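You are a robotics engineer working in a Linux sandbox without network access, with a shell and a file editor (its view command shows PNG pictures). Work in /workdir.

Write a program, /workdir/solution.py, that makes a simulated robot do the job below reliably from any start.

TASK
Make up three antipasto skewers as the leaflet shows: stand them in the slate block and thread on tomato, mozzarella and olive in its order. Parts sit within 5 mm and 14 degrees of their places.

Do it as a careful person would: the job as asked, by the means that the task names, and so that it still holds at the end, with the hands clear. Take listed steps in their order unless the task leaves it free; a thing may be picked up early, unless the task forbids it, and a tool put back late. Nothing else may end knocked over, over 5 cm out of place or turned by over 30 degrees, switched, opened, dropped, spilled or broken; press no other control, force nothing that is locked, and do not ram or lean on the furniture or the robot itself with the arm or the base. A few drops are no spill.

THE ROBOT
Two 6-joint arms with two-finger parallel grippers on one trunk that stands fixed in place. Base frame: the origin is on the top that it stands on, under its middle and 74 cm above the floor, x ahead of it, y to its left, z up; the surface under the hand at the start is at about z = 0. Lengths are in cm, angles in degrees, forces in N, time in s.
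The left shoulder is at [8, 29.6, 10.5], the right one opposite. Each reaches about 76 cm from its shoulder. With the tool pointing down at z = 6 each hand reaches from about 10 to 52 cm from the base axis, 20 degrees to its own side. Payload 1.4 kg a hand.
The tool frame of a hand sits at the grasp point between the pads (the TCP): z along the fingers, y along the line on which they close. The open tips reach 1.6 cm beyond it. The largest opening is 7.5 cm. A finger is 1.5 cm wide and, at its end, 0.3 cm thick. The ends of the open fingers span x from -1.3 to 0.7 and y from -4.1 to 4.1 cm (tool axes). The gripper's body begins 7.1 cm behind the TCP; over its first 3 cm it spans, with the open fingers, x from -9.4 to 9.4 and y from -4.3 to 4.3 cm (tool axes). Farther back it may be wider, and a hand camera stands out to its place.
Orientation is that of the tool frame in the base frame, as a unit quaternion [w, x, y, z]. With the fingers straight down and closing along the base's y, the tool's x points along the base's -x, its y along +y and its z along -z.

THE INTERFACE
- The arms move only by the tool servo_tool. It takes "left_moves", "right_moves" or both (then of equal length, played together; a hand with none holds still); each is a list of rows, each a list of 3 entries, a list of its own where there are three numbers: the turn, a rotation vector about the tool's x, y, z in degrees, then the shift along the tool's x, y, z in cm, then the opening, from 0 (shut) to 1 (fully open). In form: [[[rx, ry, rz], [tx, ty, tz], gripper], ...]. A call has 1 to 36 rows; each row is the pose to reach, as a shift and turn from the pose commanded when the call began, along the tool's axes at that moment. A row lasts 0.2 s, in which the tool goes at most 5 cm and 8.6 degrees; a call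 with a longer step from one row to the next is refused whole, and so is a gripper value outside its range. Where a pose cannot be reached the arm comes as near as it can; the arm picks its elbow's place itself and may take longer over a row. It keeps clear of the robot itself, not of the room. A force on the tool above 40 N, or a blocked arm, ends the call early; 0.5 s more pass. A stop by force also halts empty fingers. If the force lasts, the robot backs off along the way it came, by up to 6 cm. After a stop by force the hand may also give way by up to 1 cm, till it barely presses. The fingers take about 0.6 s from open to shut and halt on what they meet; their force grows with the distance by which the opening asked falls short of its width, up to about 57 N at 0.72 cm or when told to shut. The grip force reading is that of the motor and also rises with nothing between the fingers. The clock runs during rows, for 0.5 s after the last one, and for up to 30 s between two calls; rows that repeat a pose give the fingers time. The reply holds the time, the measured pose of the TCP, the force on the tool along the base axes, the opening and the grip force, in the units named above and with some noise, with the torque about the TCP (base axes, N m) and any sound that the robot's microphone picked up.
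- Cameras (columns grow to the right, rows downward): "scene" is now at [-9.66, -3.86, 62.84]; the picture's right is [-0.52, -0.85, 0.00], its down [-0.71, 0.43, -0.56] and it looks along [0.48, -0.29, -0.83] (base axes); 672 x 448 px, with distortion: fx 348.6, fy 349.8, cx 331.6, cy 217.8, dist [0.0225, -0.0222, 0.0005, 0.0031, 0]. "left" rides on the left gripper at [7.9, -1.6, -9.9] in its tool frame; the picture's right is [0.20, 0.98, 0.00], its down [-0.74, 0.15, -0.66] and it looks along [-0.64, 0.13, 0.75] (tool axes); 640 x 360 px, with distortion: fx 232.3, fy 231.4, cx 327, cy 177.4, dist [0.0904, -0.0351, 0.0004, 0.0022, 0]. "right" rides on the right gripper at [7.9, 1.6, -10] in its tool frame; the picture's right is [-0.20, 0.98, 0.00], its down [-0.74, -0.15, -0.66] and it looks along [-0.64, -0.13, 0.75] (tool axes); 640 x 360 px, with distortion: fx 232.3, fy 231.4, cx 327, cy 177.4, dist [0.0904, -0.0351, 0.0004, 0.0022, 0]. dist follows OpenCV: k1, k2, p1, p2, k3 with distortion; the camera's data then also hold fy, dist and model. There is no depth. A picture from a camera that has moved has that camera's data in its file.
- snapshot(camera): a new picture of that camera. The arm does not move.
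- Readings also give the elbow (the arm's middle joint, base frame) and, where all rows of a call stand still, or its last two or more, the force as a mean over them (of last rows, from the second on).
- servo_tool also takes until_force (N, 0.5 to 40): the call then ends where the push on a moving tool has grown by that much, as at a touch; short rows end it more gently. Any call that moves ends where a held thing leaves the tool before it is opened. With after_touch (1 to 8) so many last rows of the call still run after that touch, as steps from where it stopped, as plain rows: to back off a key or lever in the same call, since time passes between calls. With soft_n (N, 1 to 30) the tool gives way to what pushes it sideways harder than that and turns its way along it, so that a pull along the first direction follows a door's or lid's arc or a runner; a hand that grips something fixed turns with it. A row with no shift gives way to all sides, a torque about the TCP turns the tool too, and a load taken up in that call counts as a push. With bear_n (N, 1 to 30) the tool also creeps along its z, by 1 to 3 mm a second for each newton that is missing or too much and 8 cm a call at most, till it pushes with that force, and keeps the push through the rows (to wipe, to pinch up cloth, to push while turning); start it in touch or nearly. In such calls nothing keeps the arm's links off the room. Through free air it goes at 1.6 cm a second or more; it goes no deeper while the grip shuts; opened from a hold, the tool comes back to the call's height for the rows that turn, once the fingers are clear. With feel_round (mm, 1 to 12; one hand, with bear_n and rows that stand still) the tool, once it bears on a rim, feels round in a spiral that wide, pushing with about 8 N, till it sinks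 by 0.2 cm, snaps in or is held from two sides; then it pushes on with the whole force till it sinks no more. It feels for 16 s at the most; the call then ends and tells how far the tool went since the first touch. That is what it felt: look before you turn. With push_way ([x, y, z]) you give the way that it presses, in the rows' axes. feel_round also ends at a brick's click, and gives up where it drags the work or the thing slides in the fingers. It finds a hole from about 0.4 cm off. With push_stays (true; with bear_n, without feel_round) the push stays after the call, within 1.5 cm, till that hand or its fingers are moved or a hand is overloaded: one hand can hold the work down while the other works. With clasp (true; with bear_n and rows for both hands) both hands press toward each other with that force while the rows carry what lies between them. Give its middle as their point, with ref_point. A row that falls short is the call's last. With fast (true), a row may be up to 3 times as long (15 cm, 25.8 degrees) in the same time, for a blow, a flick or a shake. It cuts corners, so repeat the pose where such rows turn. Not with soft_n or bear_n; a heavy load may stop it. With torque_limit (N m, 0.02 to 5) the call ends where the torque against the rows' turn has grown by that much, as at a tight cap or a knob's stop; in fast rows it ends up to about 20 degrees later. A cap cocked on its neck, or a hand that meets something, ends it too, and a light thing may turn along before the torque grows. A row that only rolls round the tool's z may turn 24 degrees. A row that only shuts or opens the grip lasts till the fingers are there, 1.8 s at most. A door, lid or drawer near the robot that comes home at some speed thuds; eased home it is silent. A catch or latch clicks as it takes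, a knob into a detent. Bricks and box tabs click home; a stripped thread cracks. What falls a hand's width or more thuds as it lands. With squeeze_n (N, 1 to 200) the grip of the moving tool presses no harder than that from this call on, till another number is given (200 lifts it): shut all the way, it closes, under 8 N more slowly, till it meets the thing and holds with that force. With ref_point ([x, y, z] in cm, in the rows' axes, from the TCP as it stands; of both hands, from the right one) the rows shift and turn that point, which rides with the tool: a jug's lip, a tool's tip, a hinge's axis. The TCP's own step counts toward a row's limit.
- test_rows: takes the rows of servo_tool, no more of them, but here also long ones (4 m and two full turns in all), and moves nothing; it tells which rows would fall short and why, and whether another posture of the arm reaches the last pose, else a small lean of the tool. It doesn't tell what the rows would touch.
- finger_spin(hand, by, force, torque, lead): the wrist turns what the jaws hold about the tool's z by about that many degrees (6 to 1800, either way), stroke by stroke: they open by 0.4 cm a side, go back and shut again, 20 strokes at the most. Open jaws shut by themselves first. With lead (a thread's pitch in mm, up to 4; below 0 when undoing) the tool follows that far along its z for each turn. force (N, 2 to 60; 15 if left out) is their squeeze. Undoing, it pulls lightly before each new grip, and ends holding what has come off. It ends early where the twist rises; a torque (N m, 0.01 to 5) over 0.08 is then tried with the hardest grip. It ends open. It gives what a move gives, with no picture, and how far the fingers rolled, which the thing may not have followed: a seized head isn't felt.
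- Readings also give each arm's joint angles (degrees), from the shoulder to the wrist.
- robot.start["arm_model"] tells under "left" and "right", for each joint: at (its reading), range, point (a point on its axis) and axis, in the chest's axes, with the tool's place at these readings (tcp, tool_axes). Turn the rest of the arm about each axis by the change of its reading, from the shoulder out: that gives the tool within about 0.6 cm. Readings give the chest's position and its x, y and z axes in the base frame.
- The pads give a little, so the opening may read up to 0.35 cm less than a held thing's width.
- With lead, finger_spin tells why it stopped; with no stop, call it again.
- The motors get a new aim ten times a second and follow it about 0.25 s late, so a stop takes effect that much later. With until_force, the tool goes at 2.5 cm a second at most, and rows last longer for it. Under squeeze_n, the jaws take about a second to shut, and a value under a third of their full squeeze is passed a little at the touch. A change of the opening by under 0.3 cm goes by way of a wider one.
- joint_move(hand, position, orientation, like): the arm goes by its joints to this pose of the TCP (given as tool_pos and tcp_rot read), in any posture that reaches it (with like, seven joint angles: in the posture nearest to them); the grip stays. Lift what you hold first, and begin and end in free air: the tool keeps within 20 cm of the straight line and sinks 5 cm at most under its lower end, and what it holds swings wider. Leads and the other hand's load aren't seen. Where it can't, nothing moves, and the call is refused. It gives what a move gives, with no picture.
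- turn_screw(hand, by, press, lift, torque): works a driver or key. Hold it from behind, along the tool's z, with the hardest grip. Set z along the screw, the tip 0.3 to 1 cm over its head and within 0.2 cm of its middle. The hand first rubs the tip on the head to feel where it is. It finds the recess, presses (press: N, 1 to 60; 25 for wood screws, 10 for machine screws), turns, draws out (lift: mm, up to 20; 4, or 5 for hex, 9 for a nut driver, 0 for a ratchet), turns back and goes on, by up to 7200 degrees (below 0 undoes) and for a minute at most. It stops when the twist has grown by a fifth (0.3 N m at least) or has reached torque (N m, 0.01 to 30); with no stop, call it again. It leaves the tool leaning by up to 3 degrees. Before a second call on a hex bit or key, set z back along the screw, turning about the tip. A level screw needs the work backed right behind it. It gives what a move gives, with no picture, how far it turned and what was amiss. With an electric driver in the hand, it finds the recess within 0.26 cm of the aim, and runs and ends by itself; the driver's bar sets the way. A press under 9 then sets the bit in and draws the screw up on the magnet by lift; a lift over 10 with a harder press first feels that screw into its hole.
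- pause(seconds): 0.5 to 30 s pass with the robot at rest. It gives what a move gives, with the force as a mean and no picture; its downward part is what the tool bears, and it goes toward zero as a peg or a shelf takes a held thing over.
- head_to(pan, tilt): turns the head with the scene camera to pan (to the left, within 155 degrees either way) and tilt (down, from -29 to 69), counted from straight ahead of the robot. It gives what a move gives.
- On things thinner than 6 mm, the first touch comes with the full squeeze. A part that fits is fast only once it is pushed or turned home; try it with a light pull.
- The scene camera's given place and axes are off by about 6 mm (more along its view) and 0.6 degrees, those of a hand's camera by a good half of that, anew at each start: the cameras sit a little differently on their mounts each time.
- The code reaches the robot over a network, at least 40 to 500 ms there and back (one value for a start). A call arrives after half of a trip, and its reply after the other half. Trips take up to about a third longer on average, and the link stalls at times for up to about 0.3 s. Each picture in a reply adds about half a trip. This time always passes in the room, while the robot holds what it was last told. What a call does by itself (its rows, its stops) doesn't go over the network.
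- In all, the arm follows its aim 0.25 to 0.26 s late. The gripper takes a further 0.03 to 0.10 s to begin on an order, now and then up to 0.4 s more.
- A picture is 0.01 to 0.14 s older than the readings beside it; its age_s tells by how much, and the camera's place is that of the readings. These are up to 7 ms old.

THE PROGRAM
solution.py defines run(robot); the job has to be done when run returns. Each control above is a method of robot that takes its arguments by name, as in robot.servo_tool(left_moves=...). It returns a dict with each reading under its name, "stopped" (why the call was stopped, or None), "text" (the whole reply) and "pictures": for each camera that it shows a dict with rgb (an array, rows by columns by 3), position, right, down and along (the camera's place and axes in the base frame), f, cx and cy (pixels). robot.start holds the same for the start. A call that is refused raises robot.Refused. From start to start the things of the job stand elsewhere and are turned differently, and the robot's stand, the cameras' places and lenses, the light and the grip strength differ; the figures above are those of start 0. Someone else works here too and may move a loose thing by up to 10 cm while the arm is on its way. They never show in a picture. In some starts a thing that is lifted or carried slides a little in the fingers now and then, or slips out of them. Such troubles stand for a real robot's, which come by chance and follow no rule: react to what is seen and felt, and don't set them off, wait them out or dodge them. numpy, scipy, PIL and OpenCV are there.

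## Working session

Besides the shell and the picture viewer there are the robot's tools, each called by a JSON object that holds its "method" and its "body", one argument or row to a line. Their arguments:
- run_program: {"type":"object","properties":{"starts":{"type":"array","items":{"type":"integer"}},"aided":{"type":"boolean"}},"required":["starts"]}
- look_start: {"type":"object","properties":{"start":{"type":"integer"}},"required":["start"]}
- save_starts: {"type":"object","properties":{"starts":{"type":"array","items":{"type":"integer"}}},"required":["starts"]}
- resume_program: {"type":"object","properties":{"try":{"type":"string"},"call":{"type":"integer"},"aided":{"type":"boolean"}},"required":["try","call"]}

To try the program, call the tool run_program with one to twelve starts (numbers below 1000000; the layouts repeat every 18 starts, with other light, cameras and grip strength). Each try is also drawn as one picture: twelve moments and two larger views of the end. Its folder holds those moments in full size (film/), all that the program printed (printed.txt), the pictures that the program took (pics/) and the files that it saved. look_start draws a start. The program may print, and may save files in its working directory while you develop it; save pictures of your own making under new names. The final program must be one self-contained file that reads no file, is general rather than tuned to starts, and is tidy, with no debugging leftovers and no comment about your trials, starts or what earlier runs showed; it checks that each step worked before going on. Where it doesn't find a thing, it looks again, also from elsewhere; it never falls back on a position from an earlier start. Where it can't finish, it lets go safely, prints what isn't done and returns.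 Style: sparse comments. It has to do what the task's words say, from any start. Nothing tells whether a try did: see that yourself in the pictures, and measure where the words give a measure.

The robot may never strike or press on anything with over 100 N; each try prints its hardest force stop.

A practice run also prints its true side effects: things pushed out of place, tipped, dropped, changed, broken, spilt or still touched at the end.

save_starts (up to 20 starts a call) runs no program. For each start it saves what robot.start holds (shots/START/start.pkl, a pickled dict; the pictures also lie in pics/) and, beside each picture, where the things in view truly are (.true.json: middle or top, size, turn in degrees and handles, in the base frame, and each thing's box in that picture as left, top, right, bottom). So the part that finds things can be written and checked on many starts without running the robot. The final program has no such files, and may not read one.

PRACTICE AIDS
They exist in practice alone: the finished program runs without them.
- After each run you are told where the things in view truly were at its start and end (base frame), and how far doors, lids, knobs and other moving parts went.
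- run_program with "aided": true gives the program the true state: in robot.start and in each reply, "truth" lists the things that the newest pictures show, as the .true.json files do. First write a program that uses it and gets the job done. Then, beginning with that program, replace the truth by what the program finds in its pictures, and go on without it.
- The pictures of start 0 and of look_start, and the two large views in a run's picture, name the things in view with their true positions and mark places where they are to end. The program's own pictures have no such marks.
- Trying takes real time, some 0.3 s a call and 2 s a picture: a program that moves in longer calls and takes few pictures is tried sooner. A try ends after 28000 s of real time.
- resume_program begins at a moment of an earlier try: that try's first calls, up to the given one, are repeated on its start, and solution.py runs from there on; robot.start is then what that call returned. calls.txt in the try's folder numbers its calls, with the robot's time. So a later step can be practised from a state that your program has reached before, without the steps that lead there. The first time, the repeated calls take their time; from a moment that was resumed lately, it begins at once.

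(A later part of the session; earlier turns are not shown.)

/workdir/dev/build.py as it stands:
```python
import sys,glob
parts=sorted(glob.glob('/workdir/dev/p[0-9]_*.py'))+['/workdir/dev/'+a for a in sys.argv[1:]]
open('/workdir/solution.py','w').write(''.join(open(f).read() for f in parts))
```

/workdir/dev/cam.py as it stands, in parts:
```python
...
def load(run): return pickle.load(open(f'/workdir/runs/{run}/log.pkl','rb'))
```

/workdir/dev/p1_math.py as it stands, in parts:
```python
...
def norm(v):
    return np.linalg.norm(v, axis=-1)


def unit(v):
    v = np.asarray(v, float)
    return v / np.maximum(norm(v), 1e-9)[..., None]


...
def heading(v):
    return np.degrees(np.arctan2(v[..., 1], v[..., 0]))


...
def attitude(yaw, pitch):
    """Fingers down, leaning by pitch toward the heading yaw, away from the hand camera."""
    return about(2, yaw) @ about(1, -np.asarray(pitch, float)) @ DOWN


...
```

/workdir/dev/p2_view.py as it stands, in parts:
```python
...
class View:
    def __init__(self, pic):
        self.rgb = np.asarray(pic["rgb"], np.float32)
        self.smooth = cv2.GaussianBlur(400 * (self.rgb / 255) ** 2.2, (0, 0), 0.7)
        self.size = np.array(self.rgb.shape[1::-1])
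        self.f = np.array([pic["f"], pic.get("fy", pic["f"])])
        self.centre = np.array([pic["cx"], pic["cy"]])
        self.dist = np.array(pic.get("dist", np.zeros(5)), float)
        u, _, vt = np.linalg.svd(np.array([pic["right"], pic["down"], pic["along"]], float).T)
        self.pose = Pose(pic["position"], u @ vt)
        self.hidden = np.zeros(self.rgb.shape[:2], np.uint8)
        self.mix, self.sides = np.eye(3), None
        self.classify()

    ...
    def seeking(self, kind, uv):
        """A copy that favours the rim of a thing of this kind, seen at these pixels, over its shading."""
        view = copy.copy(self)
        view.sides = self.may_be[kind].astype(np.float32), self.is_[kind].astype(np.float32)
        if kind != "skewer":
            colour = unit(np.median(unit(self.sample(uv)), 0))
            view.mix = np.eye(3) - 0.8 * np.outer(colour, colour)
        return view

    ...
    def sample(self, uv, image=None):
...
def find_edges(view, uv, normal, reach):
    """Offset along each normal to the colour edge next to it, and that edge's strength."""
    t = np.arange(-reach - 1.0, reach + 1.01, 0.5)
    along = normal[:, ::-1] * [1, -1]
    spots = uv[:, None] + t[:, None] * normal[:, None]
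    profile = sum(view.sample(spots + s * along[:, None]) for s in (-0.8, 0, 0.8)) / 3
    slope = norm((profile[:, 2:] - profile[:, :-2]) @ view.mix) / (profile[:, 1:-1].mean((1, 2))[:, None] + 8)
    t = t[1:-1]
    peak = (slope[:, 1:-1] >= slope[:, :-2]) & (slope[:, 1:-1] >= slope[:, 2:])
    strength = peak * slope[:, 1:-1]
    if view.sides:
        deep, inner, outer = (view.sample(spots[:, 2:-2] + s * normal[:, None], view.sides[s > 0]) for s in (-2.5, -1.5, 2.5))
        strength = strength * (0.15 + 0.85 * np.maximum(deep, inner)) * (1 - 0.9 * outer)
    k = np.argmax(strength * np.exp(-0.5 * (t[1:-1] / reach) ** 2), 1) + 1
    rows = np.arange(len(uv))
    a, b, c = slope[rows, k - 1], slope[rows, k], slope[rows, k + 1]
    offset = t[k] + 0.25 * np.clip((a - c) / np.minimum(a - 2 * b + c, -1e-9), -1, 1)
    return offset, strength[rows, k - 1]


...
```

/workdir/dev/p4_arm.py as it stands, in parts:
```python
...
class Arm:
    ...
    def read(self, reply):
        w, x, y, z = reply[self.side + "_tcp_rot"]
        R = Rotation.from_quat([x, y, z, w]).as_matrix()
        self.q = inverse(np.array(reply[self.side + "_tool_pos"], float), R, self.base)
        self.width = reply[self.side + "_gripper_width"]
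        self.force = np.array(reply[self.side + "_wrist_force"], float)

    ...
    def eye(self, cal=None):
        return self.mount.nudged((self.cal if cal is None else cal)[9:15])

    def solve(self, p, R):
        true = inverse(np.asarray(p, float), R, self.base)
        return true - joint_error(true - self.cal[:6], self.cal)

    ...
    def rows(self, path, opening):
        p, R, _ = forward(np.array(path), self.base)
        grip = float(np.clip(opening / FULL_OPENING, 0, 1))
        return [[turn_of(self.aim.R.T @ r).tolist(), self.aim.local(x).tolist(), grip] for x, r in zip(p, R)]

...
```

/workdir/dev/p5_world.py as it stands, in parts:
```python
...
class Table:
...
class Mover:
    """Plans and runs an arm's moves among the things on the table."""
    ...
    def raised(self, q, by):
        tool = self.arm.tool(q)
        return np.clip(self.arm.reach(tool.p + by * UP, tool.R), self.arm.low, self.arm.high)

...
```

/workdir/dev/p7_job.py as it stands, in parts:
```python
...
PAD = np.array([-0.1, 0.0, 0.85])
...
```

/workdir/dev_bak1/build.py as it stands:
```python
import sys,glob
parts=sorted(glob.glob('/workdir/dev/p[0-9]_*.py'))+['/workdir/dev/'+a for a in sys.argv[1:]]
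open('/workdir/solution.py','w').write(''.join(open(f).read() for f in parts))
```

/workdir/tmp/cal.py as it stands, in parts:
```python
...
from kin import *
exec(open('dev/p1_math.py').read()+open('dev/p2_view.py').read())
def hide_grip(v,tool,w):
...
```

```bash
cd /workdir && cat tmp/lib.py tmp/u5.py tmp/u6.py tmp/sum.py tmp/t7.py; ls runs | tail -20
```

```text
import sys,os,json,pickle,glob,time; sys.path.insert(0,'/workdir/dev')
for f in sorted(glob.glob('/workdir/dev/p[0-9]_*.py')): exec(compile(open(f).read(),f,'exec'))
np.set_printoptions(precision=2, suppress=True, linewidth=170)
class Fake:
    def __init__(s,n): s.start=pickle.load(open(f'/workdir/shots/{n}/start.pkl','rb'))
def things(s):
    T={}
    for c in ('scene','left','right'):
        for t in json.load(open(f'/workdir/shots/{s}/pics/000_{c}.true.json'))['things']: T[(t['name'],tuple(t['centre']))]=t
    return list(T.values())
def bgr(v,dim=True):
    im=v.rgb[:,:,::-1].astype(np.uint8).copy()
    if dim: im[v.hidden>0]=im[v.hidden>0]//2+np.array([60,0,0],np.uint8)
    return im
def tile(ims,cols,fn,sc=1):
    H=max(i.shape[0] for i in ims);W=max(i.shape[1] for i in ims)
    M=np.zeros((-(-len(ims)//cols)*H,cols*W,3),np.uint8)
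    for k,i in enumerate(ims): M[k//cols*H:k//cols*H+i.shape[0],k%cols*W:k%cols*W+i.shape[1]]=i
    cv2.imwrite(fn,cv2.resize(M,None,fx=sc,fy=sc,interpolation=cv2.INTER_AREA if sc<1 else cv2.INTER_CUBIC))
def note(*a): pass
def loadpic(run,name):
    j=json.load(open(f'/workdir/runs/{run}/pics/{name}.json')); j['rgb']=cv2.imread(f'/workdir/runs/{run}/pics/{name}.png')[:,:,::-1]
    return j
def picnames(run,side): return sorted(os.path.basename(f)[:-4] for f in glob.glob(f'/workdir/runs/{run}/pics/*_{side}.png'))
class Replay:
    def __init__(s,run):
        s.run=run; n=int(run.split('start')[1]); s.num=n
        s.start=pickle.load(open(f'/workdir/shots/{n}/start.pkl','rb'))
    def snapshot(s,camera): return {'pictures':{camera:loadpic(s.run,s.name)}}
def truetable(s):
    T={t['name']:t for t in things(s)}; table=Table()
    for n,k in(('slate','slate block'),('board','beech board'),('leaflet','leaflet')):
        if k in T: table.plans[n]=np.array([*T[k]['centre'][:2],T[k]['yaw']])
    sk=[t for t in things(s) if 'skewer' in t['name']]
    sg=1 if not sk else np.sign(table.pose('slate').local(sk[0]['centre'])[0])
    table.plans['holder']=np.r_[table.pose('slate')([23*sg,0,0])[:2],table.plans['slate'][2]]
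    return table
def draw(im,uv,col=(0,255,0),sc=1,off=(0,0)):
    for u in uv:
        if np.all(np.abs(u)<5000): cv2.circle(im,tuple(((u-off+.5)*sc*16-8).round().astype(int)),10,col,-1,cv2.LINE_AA,4)
import functools
@functools.cache
def kept(run): return pickle.load(open(f'/workdir/runs/{run}/keep.pkl','rb'))
@functools.cache
def shotnames(run): return [n for n in sorted(picnames(run,'right')+picnames(run,'left')+picnames(run,'scene'),key=lambda n:int(n.split('_')[0])) if n[:4]!='000_']
def keptview(run,k):
    v=View(loadpic(run,shotnames(run)[k['shot']-1])); v.pose=Pose(*k['pose'])
    if 'hidden' in k: v.hidden=np.unpackbits(k['hidden']).reshape(v.hidden.shape)*np.uint8(255)
    return v
from lib import *
# track held things through kept views
runs=sys.argv[1].split(','); kinds=sys.argv[2].split(','); lo,hi,st=[int(a) for a in sys.argv[3].split(':')]
W,H,sc,cols=90,80,2,8; ims=[]
for run in runs:
  r=Replay(run); arm=Arm(r,'left' if r.num%18 in (5,6,17) else 'right'); held=None; last=None
  for k in [k for k in kept(run) if lo<=k['n']<=hi]:
    if k['tag']!='held': held=None; continue
    if k['kind'] not in kinds: continue
    v=keptview(run,k); tool=Pose(*k['tool']); first=held is None
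    if 'hidden' not in k: arm.width=.2 if k['kind']=='skewer' else 2*SHAPES[k['kind']][0]-.05; arm.hide_hand(v,tool)
    p=Piece(k['kind'],k['point'],k['axis']) if first else held.seen_from(tool.inv())
    if first and p.kind!='skewer' and k['n']!=389: p.axis=UP
    new,fit=p.fitted(v,.2,1.5,.1) if first else p.fitted(v,.1,.5,.05,reaches=(4,3,2,2))
    held=new.seen_from(tool); txt=''
    if p.kind!='skewer':
        ax,d=find_bore(v,new); txt='%.2f'%d; print(k['n'],p.kind,held.point,round(fit.x[7],2),round(lean_of(ax@tool.R)-lean_of(held.axis),1),round(np.degrees(ax@tool.R[:,1]-held.axis[1]),1),txt)
    c=v.project(p.along(1.7 if p.kind=='skewer' else 0)).round().astype(int); o=np.clip(c-[W//2,H//2],0,[640-W,360-H])
    im=cv2.resize(bgr(v)[o[1]:o[1]+H,o[0]:o[0]+W],None,fx=sc,fy=sc,interpolation=cv2.INTER_CUBIC)
    draw(im,v.project(new.edges(v.pose.p)[0]),sc=sc,off=o)
    if p.kind!='skewer': draw(im,v.project(new.point+ax*np.array([[SHAPES[p.kind][2]-.08]])),(255,255,0),sc=sc,off=o)
    cv2.putText(im,'%d %.2f %s'%(k['n'],fit.share,txt),(4,14),0,.45,(0,255,255),1); ims.append(im)
tile(ims[::st],cols,'tmp/a.png')
from lib import *
import lib
R={}
for run in sorted(os.path.basename(d) for p in sys.argv[1].split(',') for d in glob.glob('runs/%s_*'%p)):
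  r=Replay(run); arm=Arm(r,'left' if r.num%18 in (5,6,17) else 'right'); prior=None
  for k in kept(run):
    if k['tag']=='hover': prior=k
    if k['tag']!='held' or k['kind']=='skewer' or not 15.8<k['point'][2]<17 or prior is None: continue
    T=[t for t in k['truth'] if k['kind'] in t['name'] and t['centre'][2]>15]
    if not T or T[0]['tilt'] not in range(6) and T[0]['tilt']<174: continue
    v=keptview(run,k); tool=Pose(*k['tool'])
    if 'hidden' not in k: arm.width=2*SHAPES[k['kind']][0]-.05; arm.hide_hand(v,tool)
    true=np.array(T[0]['centre']); p=Piece(k['kind'],k['point'],UP)
    new,fit=p.fitted(v,.1,.5,.05,reaches=(4,3,2,2))
    # free size fit
    vv=v.seeking(p.kind,new.pixels(v,.6))
    def out(x):
        uv,n=vv.outline(*food_edges(p.kind,new.point+x,UP,v.pose.p)); return uv,n*np.sign(np.sum(n*(uv-uv.mean(0)),1))[:,None]
    f=Fit(vv,out,np.zeros(3),[1,1,1],(3,2,2)); s=unit(p.point-v.pose.p)
    # true depth from height alone and from position
    dz=(true[2]-p.point[2])/s[2]
    R.setdefault(p.kind,[]).append([(new.point+f.x-p.point)@s-dz,-dz,f.share])
    print(run,k['n'],p.kind,np.array(R[p.kind][-1]),p.point-true)
    prior=None
for k,X in R.items(): X=np.array(X); print(k,len(X),'size err, used err',X.mean(0),X.std(0))
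import sys,glob,re
for d in sorted(glob.glob('/workdir/runs/%s_start*'%sys.argv[1]),key=lambda s:int(s.split('start')[1])):
    L=open(d+'/out.txt').read().split('\n')
    print('==',d.split('/')[-1],'placed',sum('PLACED' in l for l in L),[l for l in L if ' cpu ' in l], 'aligns',sum(' align ' in l for l in L))
    for i,l in enumerate(L):
        if re.search(r'SETBACK|SLID|CALL|SOUND|touched|parking|Error|Setback:|PLACED.*False|MOVED|NOT ',l): print('   ',l[:int(sys.argv[2]) if len(sys.argv)>2 else 170])
from lib import *
# usage: runs tags kinds W,H,scale,cols nlo:nhi[:step]
tags=sys.argv[2].split(','); kinds=sys.argv[3].split(',')
W,H,sc,cols=[float(a) for a in sys.argv[4].split(',')]; W,H,cols=int(W),int(H),int(cols)
rng=[int(a) for a in sys.argv[5].split(':')] if len(sys.argv)>5 else [0,9999]
ims=[]
for run in sys.argv[1].split(','):
  for k in [k for k in kept(run) if k['tag'] in tags and (k['kind'] in kinds or kinds==['all']) and rng[0]<=k['n']<=rng[1]][::rng[2] if len(rng)>2 else 1]:
    v=keptview(run,k); p=Piece(k['kind'],k['point'],k['axis'],on=k.get('on'))
    c=v.project(p.along(1.7 if p.kind=='skewer' else 0)).round().astype(int); o=np.clip(c-[W//2,H//2],0,[640-W,360-H])
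    im=cv2.resize(bgr(v)[o[1]:o[1]+H,o[0]:o[0]+W],None,fx=sc,fy=sc,interpolation=cv2.INTER_CUBIC)
    draw(im,v.project(p.edges(v.pose.p)[0]),sc=sc,off=o)
    if p.kind!='skewer': draw(im,v.project(p.along(np.array([SHAPES[p.kind][2]-.08]))),(255,255,0),sc=sc,off=o)
    cv2.putText(im,str(k['n'])+k['tag'],(4,14),0,.5,(0,255,255),1); ims.append(im)
tile(ims,cols,'tmp/a.png')
008_start6
009_start0
010_start0
011_start0
011_start6
012_start11
012_start17
012_start4
012_start5
012_start7
012_start9
013_start0
014_start0
014_start2
014_start6
014_start9
015_start0
015_start2
015_start6
015_start9
```

```bash
cd /workdir && python3 - <<'E'
import re
p='dev/p2_view.py'; s=open(p).read()
s=s.replace("self.mix, self.sides = np.eye(3), None","self.colour, self.sides = np.zeros(3), None")
s=s.replace("""            colour = unit(np.median(unit(self.sample(uv)), 0))
            view.mix = np.eye(3) - 0.8 * np.outer(colour, colour)
""","""            view.colour = unit(np.median(unit(self.sample(uv)), 0))
""")
s=s.replace("""    slope = norm((profile[:, 2:] - profile[:, :-2]) @ view.mix) / (profile[:, 1:-1].mean((1, 2))[:, None] + 8)
""","""    change = profile[:, 2:] - profile[:, :-2]
    # Before a background of another hue, a change of brightness alone is only shading.
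    other_hue = np.clip(norm(np.cross(unit(profile[:, -2:].mean(1)), view.colour)) / 0.15 - 0.8, 0, 1)
    change -= 0.88 * (other_hue[:, None] * (change @ view.colour))[..., None] * view.colour
    slope = norm(change) / (profile[:, 1:-1].mean((1, 2))[:, None] + 8)
""")
open(p,'w').write(s)
E
export PYTHONPATH=$PYTHONPATH:tmp; python3 tmp/u6.py 015 | tail -32; python3 tmp/u5.py 015_start6,015_start9 mozzarella 0:999:1 > /dev/null
```

```text
015_start0 109 tomato [-0.02  0.08  0.94] [ 0.36  0.08 -0.05]
015_start0 140 olive [0.16 0.45 1.  ] [ 0.57  0.14 -0.25]
015_start0 166 tomato [-0.16  0.03  0.89] [ 0.39  0.12 -0.01]
015_start0 187 mozzarella [ 0.09 -0.23  1.  ] [0.08 0.15 0.13]
015_start0 214 mozzarella [-0.12 -0.28  1.  ] [0.08 0.09 0.18]
015_start0 241 mozzarella [-0.27 -0.43  1.  ] [0.01 0.06 0.27]
015_start0 278 olive [0.1  0.07 1.  ] [ 0.17  0.16 -0.04]
015_start0 300 tomato [ 0.09 -0.05  1.  ] [ 0.18 -0.01  0.03]
015_start2 158 tomato [0.07 0.13 1.  ] [ 0.44  0.16 -0.07]
015_start2 178 olive [-0.23  0.18  1.  ] [ 0.61  0.26 -0.1 ]
015_start2 215 tomato [-0.25 -0.24  1.  ] [0.35 0.12 0.13]
015_start2 237 mozzarella [-0.1  -0.14  1.  ] [0.27 0.31 0.08]
015_start2 262 mozzarella [-0.1 -0.3  1. ] [0.09 0.31 0.17]
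015_start2 300 mozzarella [-0.33 -0.54  1.  ] [0.01 0.15 0.31]
015_start2 321 olive [0.16 0.59 1.  ] [ 0.74  0.17 -0.32]
015_start2 358 tomato [-0.13 -0.04  1.  ] [0.3  0.27 0.02]
015_start6 126 tomato [ 0.06 -0.22  0.94] [-0.44  0.1   0.12]
015_start6 149 olive [-0.17  0.28  0.94] [-0.18  0.13 -0.15]
015_start6 168 tomato [-0.1  -0.25  1.  ] [-0.64  0.05  0.14]
015_start9 95 tomato [ 0.12 -0.17  1.  ] [ 1.26 -0.16  0.09]
015_start9 122 olive [-0.18  0.15  1.  ] [ 1.35 -0.28 -0.08]
015_start9 146 tomato [ 0.18 -0.11  1.  ] [ 1.08 -0.18  0.06]
015_start9 168 mozzarella [-0.08 -0.52  0.94] [ 1.01 -0.08  0.27]
015_start9 190 mozzarella [-0.21 -0.4   1.  ] [ 1.03 -0.17  0.24]
015_start9 213 mozzarella [-0.4  -0.32  0.82] [ 0.98 -0.13  0.17]
015_start9 236 olive [0.  0.2 1. ] [ 1.53 -0.14 -0.1 ]
015_start9 257 tomato [ 0.05 -0.09  1.  ] [ 1.31 -0.08  0.05]
015_start9 277 olive [0.01 0.39 1.  ] [ 1.81 -0.19 -0.21]
tomato 11 size err, used err [-0.01 -0.08  0.98] [0.13 0.12 0.04]
olive 8 size err, used err [-0.02  0.29  0.99] [0.15 0.17 0.02]
mozzarella 9 size err, used err [-0.17 -0.35  0.97] [0.14 0.12 0.06]
```

View /workdir/tmp/a.png

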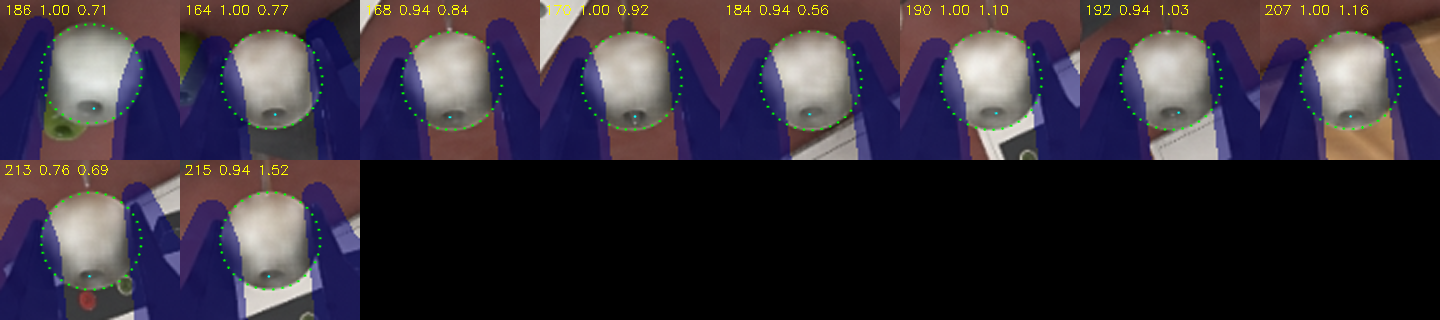

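```bash
cd /workdir && grep -v "sight\|audit" runs/015_start2/out.txt | grep -n "" | sed -n '/^1[0-9][0-9]:/p' | tail -5 | cut -c1-200; echo; grep -v "sight\|audit" runs/015_start2/out.txt | awk '$1>=360' | cut -c1-220 | head -50; echo; grep -v "sight\|audit" runs/015_start0/out.txt | awk '$1>=300' | cut -c1-200 | head -24
```

```text
195:328 touched 15.75 15.46546018651175 [-0.28  0.06  0.19]
196:335   regard olive 1.0 15 moved [-0.  0.  0.] depth 0.07 at [-0.    0.03  0.42] 2.09 bore (0.18, -1.7, -3.6)
197:335 align [-0.01  0.04  0.09] ('TRUE off', array([-0.17, -0.14,  2.2 ]), 'err', array([ 0.16,  0.18, -0.06]), 2)
198:337   regard olive 1.0 16 moved [-0.01 -0.01 -0.  ] depth 0.07 at [-0.01  0.02  0.42] 2.09 bore (0.19, -1.9, -3.3)
199:337 onto None -2.2719888442258807 [ 1.1 -0.8  1.4] (array([ 41.6, -32.5,  13.6]), 1)

361   regard tomato 1.0 16 moved [ 0.02  0.   -0.03] depth -0.09 at [-0.11  0.05  0.33] 2.83 bore (0.69, 0.6, -0.9)
361 align [-0.03  0.04  0.13] ('TRUE off', array([-5.56,  4.92,  2.1 ]), 'err', array([ 5.53, -4.88,  0.03]), 1)
363   regard tomato 1.0 16 moved [ 0.03 -0.03  0.  ] depth -0.04 at [-0.09  0.03  0.33] 2.83 bore (0.73, 4.1, -0.2)
363 onto None -2.2271547758930623 [ 1.1 -0.5  1.3] (array([ 36.5, -27.2,  13.4]), 1)
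364 lowered None 11.297840233323825 [-0.6  0.1  0.9]
367 there tomato 8 0.22 False [-0.2   0.13 -0.18] (array([ 41.8, -32.5,   5.9]), 0)
367 PLACED tomato 1 False
367   grasp olive [ 36.27 -10.29   0.88] room 1.08 lean 10.0 yaw -10.0 1.88
367   grasp olive [ 33.37 -24.54   4.08] room -1.67 lean -45.0 yaw -100.0 -9.0
367   grasp olive [ 31.8  -12.02   2.24] room 1.35 lean 20.0 yaw 0.0 2.16
369 SETBACK the olive is no longer where it was
377   grasp olive [ 36.27 -10.29   0.88] room 1.08 lean 10.0 yaw 0.0 1.92
377   grasp olive [ 33.37 -24.54   4.08] room -1.67 lean -45.0 yaw -100.0 -9.0
379 examine olive True [ 36.45 -10.5    0.91] [ 0.65 -0.16  0.75] 0.07 (array([ 35.9, -10.7,   1.1]), 94)
381 examine olive True [ 36.4  -10.98   1.46] [ 0.12 -0.97 -0.22] 0.36 (array([ 35.9, -10.7,   1.1]), 94)
381   grasp olive [ 36.4  -10.98   1.46] room -2.35 lean 45.0 yaw -115.0 -9.0
381   any grasp 2.1832413242723114 80.0 0.9395451571003657
383 hover True [ 36.02 -10.21   1.25] (array([ 35.9, -10.7,   1.1]), 94)
385 hover True [ 36.13 -10.31   0.89] (array([ 35.9, -10.7,   1.1]), 94)
389 SLID [ 0.14 -0.16  0.43] [0.98 0.01 0.18] 0.8421052631578947 16
389   regard olive 0.84 16 moved [ 0.24 -0.13 -0.39] depth 0.18 at [ 0.14 -0.16  0.43] 2.3 bore (0.29, -47.8, 37.2)
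389 SETBACK there is no room to put the olive down
396       searched holder 105 103 [-0.2   0.19  0.04]
396   regard olive 0.67 12 moved [ 0.28 -0.14  0.22] depth 0.04 at [ 0.42 -0.29  0.65] 2.08 bore (0.26, 47.1, -15.1)
396 align [-0.36  0.11 -0.08] ('TRUE off', array([-0.36,  0.4 ,  2.1 ]), 'err', array([ 0.09, -0.14, -0.13]), 129)
400       searched holder 36 12 [-0.   -0.   -0.01]
400   regard olive 0.68 13 moved [0.04 0.2  0.07] depth -0.0 at [ 0.46 -0.1   0.72] 2.08 bore (0.47, -46.1, -1.8)
400 align [0.03 0.17 0.  ] ('TRUE off', array([-0.05,  0.31,  2.2 ]), 'err', array([ 0.1 , -0.15, -0.15]), 170)
405   regard olive 0.89 16 moved [-0.03  0.07 -0.01] depth 0.0 at [ 0.43 -0.03  0.72] 2.08 bore (0.13, 3.2, 26.5)
405 align [-0.03  0.12 -0.15] ('TRUE off', array([-0.08,  0.11,  1.8 ]), 'err', array([0.07, 0.01, 0.1 ]), 137)
410   regard olive 0.88 15 moved [0.01 0.01 0.01] depth 0.01 at [ 0.44 -0.02  0.72] 2.08 bore (0.15, 0.3, 25.7)
410 align [-0.01  0.07  0.15] ('TRUE off', array([-0.08,  0.11,  2.2 ]), 'err', array([ 0.08, -0.04, -0.  ]), 138)
412   regard olive 0.89 16 moved [-0.    0.05  0.01] depth 0.03 at [0.44 0.02 0.74] 2.08 bore (0.3, -7.6, 26.3)
412 onto stopped in row 7 (right hand): the force on the tool changed by as much as was asked; the commanded pose now lies on the row's line, as far along as the tool got -0.06860032805255933 [-0.9 -0.7 -1.1] (array([ 31
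412 touched 15.75 15.68139967194744 [-0.13 -0.02  0.05]
420   regard olive 0.81 13 moved [ 0.02 -0.02  0.02] depth 0.09 at [0.54 0.03 0.64] 2.08 bore (0.23, -8.5, -11.9)
420 align [ 0.1  -0.21  0.03] ('TRUE off', array([ 0.01, -0.22,  2.1 ]), 'err', array([-0.  , -0.01, -0.02]), 128)
423   regard olive 0.81 13 moved [-0.01 -0.01 -0.  ] depth 0.09 at [0.53 0.02 0.64] 2.08 bore (0.27, 5.7, -9.9)
423 align [ 0.01 -0.03  0.  ] ('TRUE off', array([0. , 0. , 2.1]), 'err', array([-0.01, -0.03, -0.05]), 128)
425   regard olive 0.79 15 moved [-0.01 -0.06 -0.01] depth 0.12 at [ 0.52 -0.05  0.63] 2.08 bore (0.32, -12.0, -3.6)
425 onto stopped in row 6 (right hand): the force on the tool changed by as much as was asked; the commanded pose now lies on the row's line, as far along as the tool got -0.12065796256585237 [-2.2  0.2 -0.3] (array([ 31
425 touched 15.75 15.629342037434148 [-0.13 -0.06  0.08]
433   regard olive 0.78 14 moved [-0.01  0.09  0.01] depth 0.03 at [0.6  0.07 0.51] 2.08 bore (0.13, 10.9, -9.6)
433 align [-0.07  0.2   0.09] ('TRUE off', array([0.02, 0.2 , 2.  ]), 'err', array([-0.07,  0.  ,  0.14]), 123)
435   regard olive 0.83 15 moved [-0.    0.03  0.  ] depth 0.03 at [0.6  0.1  0.51] 2.08 bore (0.09, 8.2, 23.6)
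435 align [ 0.    0.05 -0.  ] ('TRUE off', array([ 0.1 , -0.01,  1.9 ]), 'err', array([-0.09,  0.06,  0.15]), 123)
437   regard olive 0.83 15 moved [-0.   -0.01  0.  ] depth 0.05 at [0.6  0.09 0.51] 2.08 bore (0.11, 13.2, -11.3)
437 onto stopped in row 5 (right hand): the force on the tool changed by as much as was asked; the commanded pose now lies on the row's line, as far along as the tool got 0.031124242534273705 [-2.4 -1.1 -2.3] (array([ 31
437 touched 15.75 15.781124242534274 [ 0.03  0.   -0.02]
444   regard olive 0.78 14 moved [ 0.01 -0.01  0.  ] depth 0.02 at [0.58 0.07 0.54] 2.08 bore (0.04, 12.2, -10.1)

300   regard tomato 1.0 16 moved [-0.01 -0.01 -0.04] depth -0.05 at [-0.01  0.1   0.57] 2.82 bore (0.62, -2.9, 0.3)
300 align [ 0.   -0.11  0.03] ('TRUE off', array([ 0.01, -0.1 ,  2.  ]), 'err', array([ 0.01, -0.01,  0.03]), 0)
303   regard tomato 1.0 16 moved [ 0.01  0.01 -0.01] depth -0.04 at [-0.01  0.11  0.56] 2.82 bore (0.63, -2.9, 0.3)
303 align [-0.01  0.06 -0.  ] ('TRUE off', array([0.1 , 0.01, 1.9 ]), 'err', array([-0.11,  0.05,  0.1 ]), 0)
305   regard tomato 0.94 16 moved [-0.01  0.01 -0.  ] depth 0.02 at [-0.02  0.12  0.56] 2.82 bore (0.56, -4.1, -1.5)
305 onto None -2.3926305716328713 [ 0.4 -0.1  1.1] (array([ 36.5, -27.1,  13.2]), 1)
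306 lowered None 11.196388568938092 [2.7 0.4 2. ]
309 there tomato 35 0.97 True [ 0.11  0.08 -0.01] (array([ 36.5, -27.1,  11.1]), 0)
309 PLACED tomato 1 True
309   grasp olive [ 19.99 -22.93   1.28] room 1.49 lean 20.0 yaw 40.0 2.0
311 examine olive True [ 19.99 -23.11   1.34] [-0.03  0.    1.  ] 1.51 (array([ 19.8, -23.2,   1.4]), 0)
311   grasp olive [ 19.99 -23.11   1.34] room 1.46 lean 20.0 yaw 40.0 2.0
313 hover True [ 20.02 -23.14   1.38] (array([ 19.8, -23.2,   1.4]), 0)
315 hover True [ 20.02 -23.05   1.32] (array([ 19.8, -23.2,   1.4]), 0)
316 SETBACK the hand was stopped before the olive: fell short
325   grasp olive [ 20.02 -23.05   1.32] room 1.48 lean 20.0 yaw 40.0 2.0
327 examine olive True [ 20.   -23.14   1.34] [-0.  0.  1.] 1.64 (array([ 19.8, -23.2,   1.4]), 0)
327   grasp olive [ 20.   -23.14   1.34] room 1.46 lean 20.0 yaw 40.0 2.0
329 hover True [ 19.99 -23.13   1.39] (array([ 19.8, -23.2,   1.4]), 0)
331 hover True [ 20.   -23.     1.27] (array([ 19.8, -23.2,   1.4]), 0)
332 SETBACK the hand was stopped before the olive: fell short
342   grasp olive [ 20.   -23.     1.27] room 1.49 lean 20.0 yaw 40.0 2.0
344 examine olive True [ 19.98 -23.13   1.33] [0.02 0.   1.  ] 1.68 (array([ 19.8, -23.2,   1.4]), 0)
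344   grasp olive [ 19.98 -23.13   1.33] room 1.45 lean 20.0 yaw 40.0 2.0
```

```bash
cd /workdir && ls runs/015_start0 | head; sed -n '314,318p' runs/015_start0/calls.txt | cut -c1-600; grep -v "sight\|audit" runs/015_start2/out.txt | awk '$1>=268 && $1<=345' | grep -v "regard\|align" | cut -c1-170
```

```text
calls.txt
film
film.png
keep.pkl
out.txt
pics
printed.txt
solution.py
truths.pkl
314 558.0 s servo_tool
315 558.2 s snapshot
316 559.9 s servo_tool
317 561.2 s joint_move
318 562.3 s servo_tool
268 there mozzarella 13 0.36 False [0.19 0.24 0.11] (array([ 41.8, -32.5,   8.5]), 0)
268 PLACED mozzarella 1 False
268   grasp mozzarella [13.69  6.06  0.76] room 0.7 lean 10.0 yaw 0.0 1.54
270 examine mozzarella True [13.45  4.18  1.48] [-0.02 -0.07  1.  ] 1.46 (array([13.2,  3.5,  1.3]), 0)
270   grasp mozzarella [13.45  4.18  1.48] room 2.5 lean 20.0 yaw 0.0 2.16
272 hover True [13.5   4.31  1.52] (array([13.2,  3.5,  1.3]), 0)
274 hover False [13.5   4.31  1.52] (array([6.8, 4. , 1.3]), 0)
277 SETBACK the mozzarella is not in the hand
285   grasp mozzarella [6.81 5.45 1.41] room -0.64 lean -45.0 yaw -100.0 -9.0
285   grasp mozzarella [ 40.12 -10.71   1.23] room 1.99 lean 20.0 yaw -50.0 1.96
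287 examine mozzarella True [ 39.86 -10.38   1.32] [-0.05 -0.06  1.  ] 1.42 (array([ 39.5, -10.6,   1.3]), 0)
287   grasp mozzarella [ 39.86 -10.38   1.32] room 1.26 lean 20.0 yaw -30.0 2.04
289 hover True [ 39.86 -10.35   1.41] (array([ 39.5, -10.6,   1.3]), 0)
291       searched holder 70 60 [ 0. -0. -0.]
291 hover True [ 39.78 -10.36   1.43] (array([ 39.5, -10.6,   1.3]), 0)
297       searched holder 76 64 [ 0. -0. -0.]
302 onto None -2.2863637557115037 [1.4 0.3 0.9] (array([ 31.4, -21.7,  13.1]), 1)
303 lowered None 8.814866976174306 [0.6 0.  1.3]
306 there mozzarella 35 0.97 True [0.09 0.09 0.19] (array([ 31.2, -21.8,   8.5]), 0)
306 PLACED mozzarella 2 True
306   grasp olive [  5.01 -11.87   1.42] room 1.98 lean 20.0 yaw -20.0 2.08
306   grasp olive [ 36.56 -10.52   0.73] room -1.35 lean -45.0 yaw -100.0 -9.0
306   grasp olive [ 33.37 -24.54   4.08] room -1.62 lean -45.0 yaw -100.0 -9.0
308 examine olive True [  4.85 -11.64   1.3 ] [-0.   -0.05  1.  ] 1.67 (array([  4.7, -12.4,   1.4]), 0)
308   grasp olive [  4.85 -11.64   1.3 ] room 1.77 lean 20.0 yaw -20.0 2.08
310 hover True [  5.1  -11.84   1.44] (array([  4.7, -12.4,   1.4]), 0)
312 hover True [  5.13 -11.73   1.44] (array([  4.7, -12.4,   1.4]), 0)
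328 onto stopped in row 5 (right hand): the force on the tool changed by as much as was asked; the commanded pose now lies on the row's line, as far along as the tool got
328 touched 15.75 15.46546018651175 [-0.28  0.06  0.19]
337 onto None -2.2719888442258807 [ 1.1 -0.8  1.4] (array([ 41.6, -32.5,  13.6]), 1)
338 lowered None 11.079403065305534 [ 1.1 -0.1  1.3]
341 there olive 35 0.97 True [-0.01  0.11 -0.04] (array([ 41.6, -32.5,  11.1]), 0)
341 PLACED olive 0 True
341   grasp tomato [ 42.8  -13.72   1.23] room 1.32 lean 20.0 yaw 0.0 2.16
343 examine tomato True [ 42.65 -13.64   1.18] [ 0.   -0.01  1.  ] 1.54 (array([ 42.3, -13.9,   1.3]), 0)
343   grasp tomato [ 42.65 -13.64   1.18] room 1.35 lean 20.0 yaw 0.0 2.16
345 hover True [ 42.67 -13.6    1.19] (array([ 42.3, -13.9,   1.3]), 0)
```

```bash
cd /workdir && grep -v "sight\|audit" runs/015_start2/out.txt | awk '$1>=243 && $1<=268' | cut -c1-200; PYTHONPATH=$PYTHONPATH:tmp python3 - <<'E'
import pickle
T=pickle.load(open('/workdir/runs/015_start2/truths.pkl','rb'))
for n,t in T:
    if 255<=n<=290 or n>360 and n<385: print(n,[(x['name'][:9],x['centre'],x['tilt']) for x in t if 'mozz' in x['name']])
E
```

```text
245 there mozzarella 35 0.97 True [0.11 0.11 0.15] (array([ 41.8, -32.5,   8.5]), 0)
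245 PLACED mozzarella 0 True
245   grasp mozzarella [13.69  6.06  0.76] room 0.55 lean 15.0 yaw 0.0 1.49
245   grasp mozzarella [ 10.82 -16.77   1.24] room 2.02 lean 20.0 yaw -30.0 2.04
248 examine mozzarella True [ 10.6  -16.43   1.32] [-0.05 -0.05  1.  ] 1.18 (array([ 10.2, -16.7,   1.3]), 0)
248   grasp mozzarella [ 10.6  -16.43   1.32] room 2.18 lean 20.0 yaw -30.0 2.04
250       searched slate 92 38 [-0.01 -0.    0.  ]
250       searched holder 76 23 [ 0. -0.  0.]
250 hover True [ 10.59 -16.18   1.41] (array([ 10.2, -16.7,   1.3]), 0)
252       searched slate 88 57 [-0.  0.  0.]
252       searched holder 64 7 [ 0. -0.  0.]
252 hover True [ 10.39 -16.35   1.48] (array([ 10.2, -16.7,   1.3]), 0)
256       searched slate 102 74 [-0.01  0.    0.  ]
256       searched holder 64 15 [-0.01  0.   -0.01]
256   regard mozzarella 0.94 16 moved [ 0.02  0.09 -0.14] depth -0.14 at [0.02 0.04 0.78] 2.86 bore (0.7, 3.3, 0.0)
262   regard mozzarella 1.0 17 moved [-0.02  0.02 -0.06] depth -0.07 at [0.   0.06 0.73] 2.8 bore (0.82, -3.4, -1.1)
262 align [0.07 0.03 0.12] ('TRUE off', array([-5.28,  4.91,  1.9 ]), 'err', array([ 5.35, -4.88,  0.17]), 2)
264   regard mozzarella 1.0 17 moved [ 0.    0.01 -0.03] depth -0.09 at [0.   0.08 0.69] 2.8 bore (0.78, -1.9, -3.1)
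264 onto None -2.155559446425471 [ 1.1 -0.4  0.7] (array([ 36.8, -27.2,  13.3]), 2)
265 lowered None 8.905380014484168 [0.4 0.9 1.9]
268 there mozzarella 13 0.36 False [0.19 0.24 0.11] (array([ 41.8, -32.5,   8.5]), 0)
268 PLACED mozzarella 1 False
268   grasp mozzarella [13.69  6.06  0.76] room 0.7 lean 10.0 yaw 0.0 1.54
256 [('mozzarell', [13.2, 3.5, 1.3], 0), ('mozzarell', [10.0, -16.8, 4.5], 1), ('mozzarell', [41.8, -32.5, 8.5], 0), ('mozzarell', [38.0, 30.9, 3.8], 0)]
262 [('mozzarell', [13.2, 3.5, 1.3], 0), ('mozzarell', [36.7, -27.3, 16.3], 2), ('mozzarell', [41.8, -32.5, 8.5], 0), ('mozzarell', [38.0, 30.9, 3.8], 0)]
264 [('mozzarell', [13.2, 3.5, 1.3], 0), ('mozzarell', [36.8, -27.2, 13.3], 2), ('mozzarell', [41.8, -32.5, 8.5], 0), ('mozzarell', [38.0, 30.9, 3.8], 0)]
268 [('mozzarell', [13.2, 3.5, 1.3], 0), ('mozzarell', [39.5, -10.6, 1.3], 0), ('mozzarell', [41.8, -32.5, 8.5], 0), ('mozzarell', [38.0, 30.9, 3.8], 0)]
270 [('mozzarell', [13.2, 3.5, 1.3], 0), ('mozzarell', [39.5, -10.6, 1.3], 0), ('mozzarell', [41.8, -32.5, 8.5], 0), ('mozzarell', [38.0, 30.9, 3.8], 0)]
272 [('mozzarell', [13.2, 3.5, 1.3], 0), ('mozzarell', [39.5, -10.6, 1.3], 0), ('mozzarell', [41.8, -32.5, 8.5], 0), ('mozzarell', [38.0, 30.9, 3.8], 0)]
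274 [('mozzarell', [6.8, 4.0, 1.3], 0), ('mozzarell', [39.5, -10.6, 1.3], 0), ('mozzarell', [41.8, -32.5, 8.5], 0), ('mozzarell', [38.0, 30.9, 3.8], 0)]
282 [('mozzarell', [6.8, 4.0, 1.3], 0), ('mozzarell', [39.5, -10.6, 1.3], 0), ('mozzarell', [38.0, 30.9, 3.8], 0)]
285 [('mozzarell', [6.8, 4.0, 1.3], 0), ('mozzarell', [39.5, -10.6, 1.3], 0), ('mozzarell', [41.8, -32.5, 8.5], 0), ('mozzarell', [38.0, 30.9, 3.8], 0)]
287 [('mozzarell', [6.8, 4.0, 1.3], 0), ('mozzarell', [39.5, -10.6, 1.3], 0), ('mozzarell', [41.8, -32.5, 8.5], 0)]
289 [('mozzarell', [6.8, 4.0, 1.3], 0), ('mozzarell', [39.5, -10.6, 1.3], 0), ('mozzarell', [41.8, -32.5, 8.5], 0), ('mozzarell', [38.0, 30.9, 3.8], 0)]
361 [('mozzarell', [6.8, 4.0, 1.3], 0), ('mozzarell', [31.2, -21.8, 8.5], 0), ('mozzarell', [41.8, -32.5, 8.5], 0), ('mozzarell', [38.0, 30.9, 3.8], 0)]
363 [('mozzarell', [6.8, 4.0, 1.3], 0), ('mozzarell', [31.2, -21.8, 8.5], 0), ('mozzarell', [41.8, -32.5, 8.5], 0), ('mozzarell', [38.0, 30.9, 3.8], 0)]
367 [('mozzarell', [6.8, 4.0, 1.3], 0), ('mozzarell', [31.2, -21.8, 8.5], 0), ('mozzarell', [41.8, -32.5, 8.5], 0), ('mozzarell', [38.0, 30.9, 3.8], 0)]
369 [('mozzarell', [6.8, 4.0, 1.3], 0), ('mozzarell', [31.2, -21.8, 8.5], 0), ('mozzarell', [41.8, -32.5, 8.5], 0), ('mozzarell', [38.0, 30.9, 3.8], 0)]
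374 [('mozzarell', [6.8, 4.0, 1.3], 0), ('mozzarell', [31.2, -21.8, 8.5], 0), ('mozzarell', [41.8, -32.5, 8.5], 0), ('mozzarell', [38.0, 30.9, 3.8], 0)]
377 [('mozzarell', [6.8, 4.0, 1.3], 0), ('mozzarell', [31.2, -21.8, 8.5], 0), ('mozzarell', [41.8, -32.5, 8.5], 0), ('mozzarell', [38.0, 30.9, 3.8], 0)]
379 [('mozzarell', [6.8, 4.0, 1.3], 0), ('mozzarell', [31.2, -21.8, 8.5], 0), ('mozzarell', [41.8, -32.5, 8.5], 0), ('mozzarell', [38.0, 30.9, 3.8], 0)]
381 [('mozzarell', [6.8, 4.0, 1.3], 0), ('mozzarell', [31.2, -21.8, 8.5], 0), ('mozzarell', [41.8, -32.5, 8.5], 0), ('mozzarell', [38.0, 30.9, 3.8], 0)]
383 [('mozzarell', [6.8, 4.0, 1.3], 0), ('mozzarell', [31.2, -21.8, 8.5], 0), ('mozzarell', [41.8, -32.5, 8.5], 0), ('mozzarell', [38.0, 30.9, 3.8], 0)]
```

View /workdir/runs/015_start2/film.png

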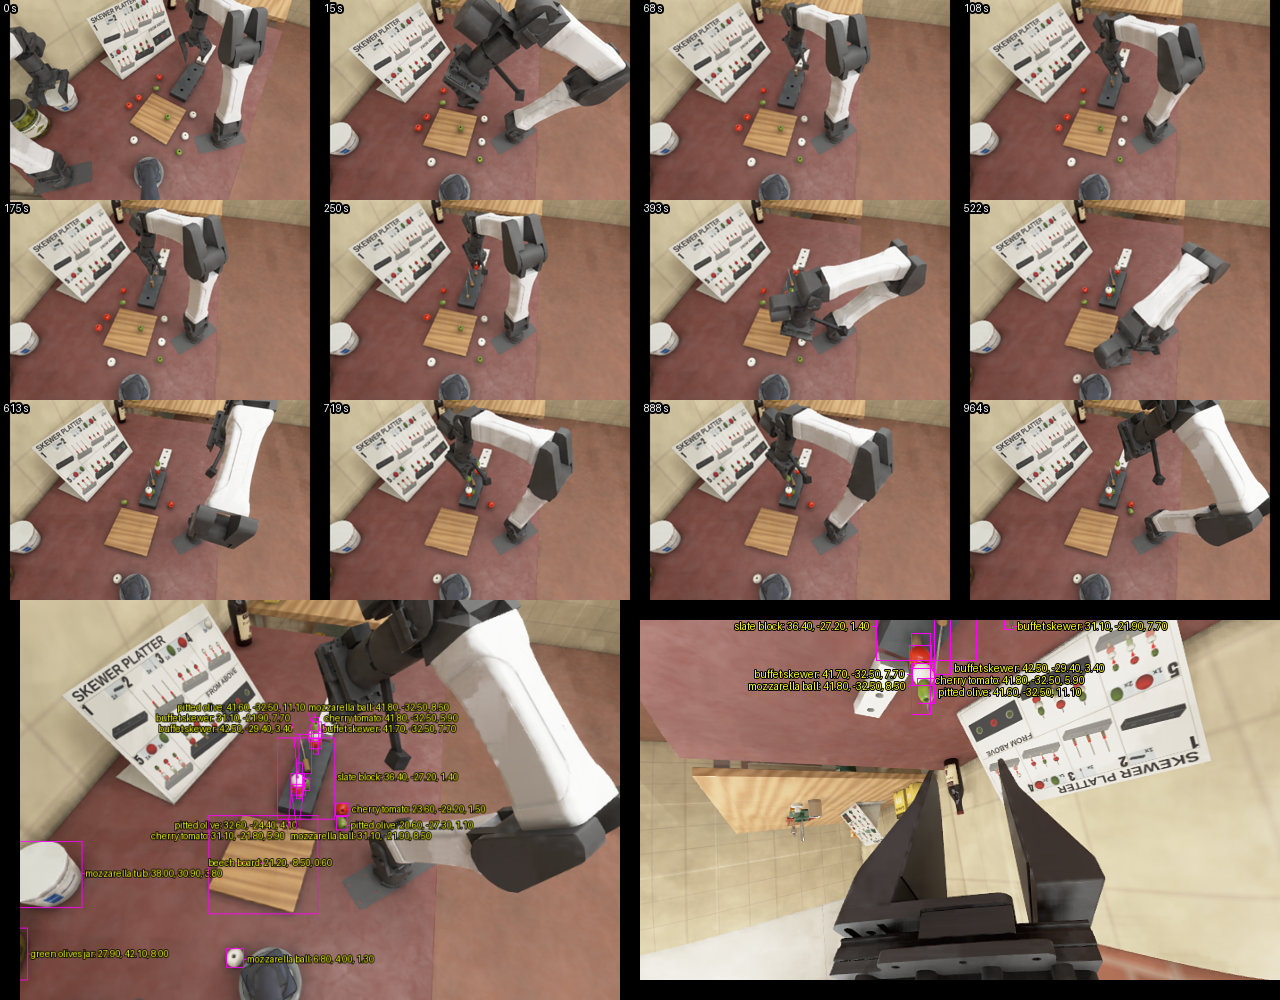

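```bash
cd /workdir && cat > dev/x5.py <<'E'


def run(robot):
    np.set_printoptions(precision=2, suppress=True, linewidth=200, legacy="1.25")
    arm = Arm(robot, "right"); other = Arm(robot, "left")
    mover = Mover(arm, other, Table())
    out = open("out.txt", "w")
    rng = np.random.default_rng(0)
    data = []
    pts = [(np.array([20, -23.1, 1.3]), 40, 20), (np.array([30, -23.1, 1.3]), 0, 20)]
    for k in range(500):
        if k < 330:
            a = rng.uniform(-20, 110); r = rng.uniform(8, 24)
            p = arm.base * [1, 1, 0] + [r * np.cos(np.radians(a)), r * np.sin(np.radians(a)), rng.uniform(1.3, 8)]
        else:
            a = rng.uniform(-110, 70); r = rng.uniform(6, 15)
            p = np.array([r * np.cos(np.radians(a)), r * np.sin(np.radians(a)), rng.uniform(1.3, 8)])
        pts.append((p, rng.uniform(-100, 100), rng.uniform(-20, 40)))
    for k, (p, yaw, pitch) in enumerate(pts):
        R = attitude(heading(p - arm.base) + yaw, pitch)
        q = arm.solve(p - R @ PAD, R)
        room = mover.room(q, 4.0)[0]
        if room < -2 or room > 5: continue
        up = mover.raised(q, 8)
        r = robot.test_rows(right_moves=arm.rows([up, q], 4.0))
        if k < 2: print({a: b for a, b in r.items()}, file=out)
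        data.append((p, yaw, pitch, q, room, r["text"]))
    import pickle; pickle.dump(data, open("data.pkl", "wb"))
E
cp dev/p7_job.py dev_bak1/p7_job_015.py; python3 dev/build.py x5.py
```

```text
(no output)
```

{"method": "run_program", "body": {
  "starts": [0],
  "aided": true
}}

```text
start 0: the program ran to its end; ended at 58 s after 364 calls; force stops 0; side effects: none; picture: runs/016_start0/film.png
truly, at the start (base frame, cm): cherry tomato middle [10.0, -1.1, 1.3], turned -43.0 degrees; mozzarella ball middle [40.8, -20.7, 1.3], turned 137.0 degrees; pitted olive middle [32.0, -12.2, 1.4], turned 120.0 degrees; buffet skewer middle [52.7, -43.5, 7.3], turned -45.0 degrees; pitted olive middle [19.8, -23.2, 1.4], turned 9.0 degrees; mozzarella ball middle [4.8, -14.0, 1.3], turned -89.0 degrees; cherry tomato middle [25.7, -35.1, 1.3], turned 53.0 degrees; buffet skewer middle [56.6, -47.4, 7.3], turned -45.0 degrees; cherry tomato middle [25.4, 5.4, 1.3], turned 105.0 degrees; mozzarella ball middle [33.2, -2.8, 1.3], turned -59.0 degrees; pitted olive middle [9.6, -16.0, 1.4], turned -54.0 degrees; slate block middle [36.4, -27.2, 1.4], turned -45.0 degrees; mozzarella tub middle [38.0, 30.9, 3.8], turned -54.0 degrees; green olives jar middle [27.9, 42.1, 8.0], turned -38.0 degrees; leaflet middle [59.9, -15.3, 13.3], turned -49.0 degrees; beech board middle [21.2, -8.5, 0.6], turned -45.0 degrees
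truly, at the end (base frame, cm): cherry tomato middle [10.0, -1.1, 1.3], turned -43.0 degrees; mozzarella ball middle [40.8, -20.7, 1.3], turned 137.0 degrees; pitted olive middle [32.0, -12.2, 1.4], turned 120.0 degrees; buffet skewer middle [52.7, -43.5, 7.3], turned -45.0 degrees; pitted olive middle [19.8, -23.2, 1.4], turned 9.0 degrees; mozzarella ball middle [4.8, -14.0, 1.3], turned -89.0 degrees; cherry tomato middle [25.7, -35.1, 1.3], turned 53.0 degrees; buffet skewer middle [56.6, -47.4, 7.3], turned -45.0 degrees; cherry tomato middle [25.4, 5.4, 1.3], turned 105.0 degrees; mozzarella ball middle [33.2, -2.8, 1.3], turned -59.0 degrees; pitted olive middle [9.6, -16.0, 1.4], turned -54.0 degrees; slate block middle [36.4, -27.2, 1.4], turned -45.0 degrees; mozzarella tub middle [38.0, 30.9, 3.8], turned -54.0 degrees; green olives jar middle [27.9, 42.1, 8.0], turned -38.0 degrees; leaflet middle [59.9, -15.3, 13.3], turned -49.0 degrees; beech board middle [21.2, -8.5, 0.6], turned -45.0 degrees
```

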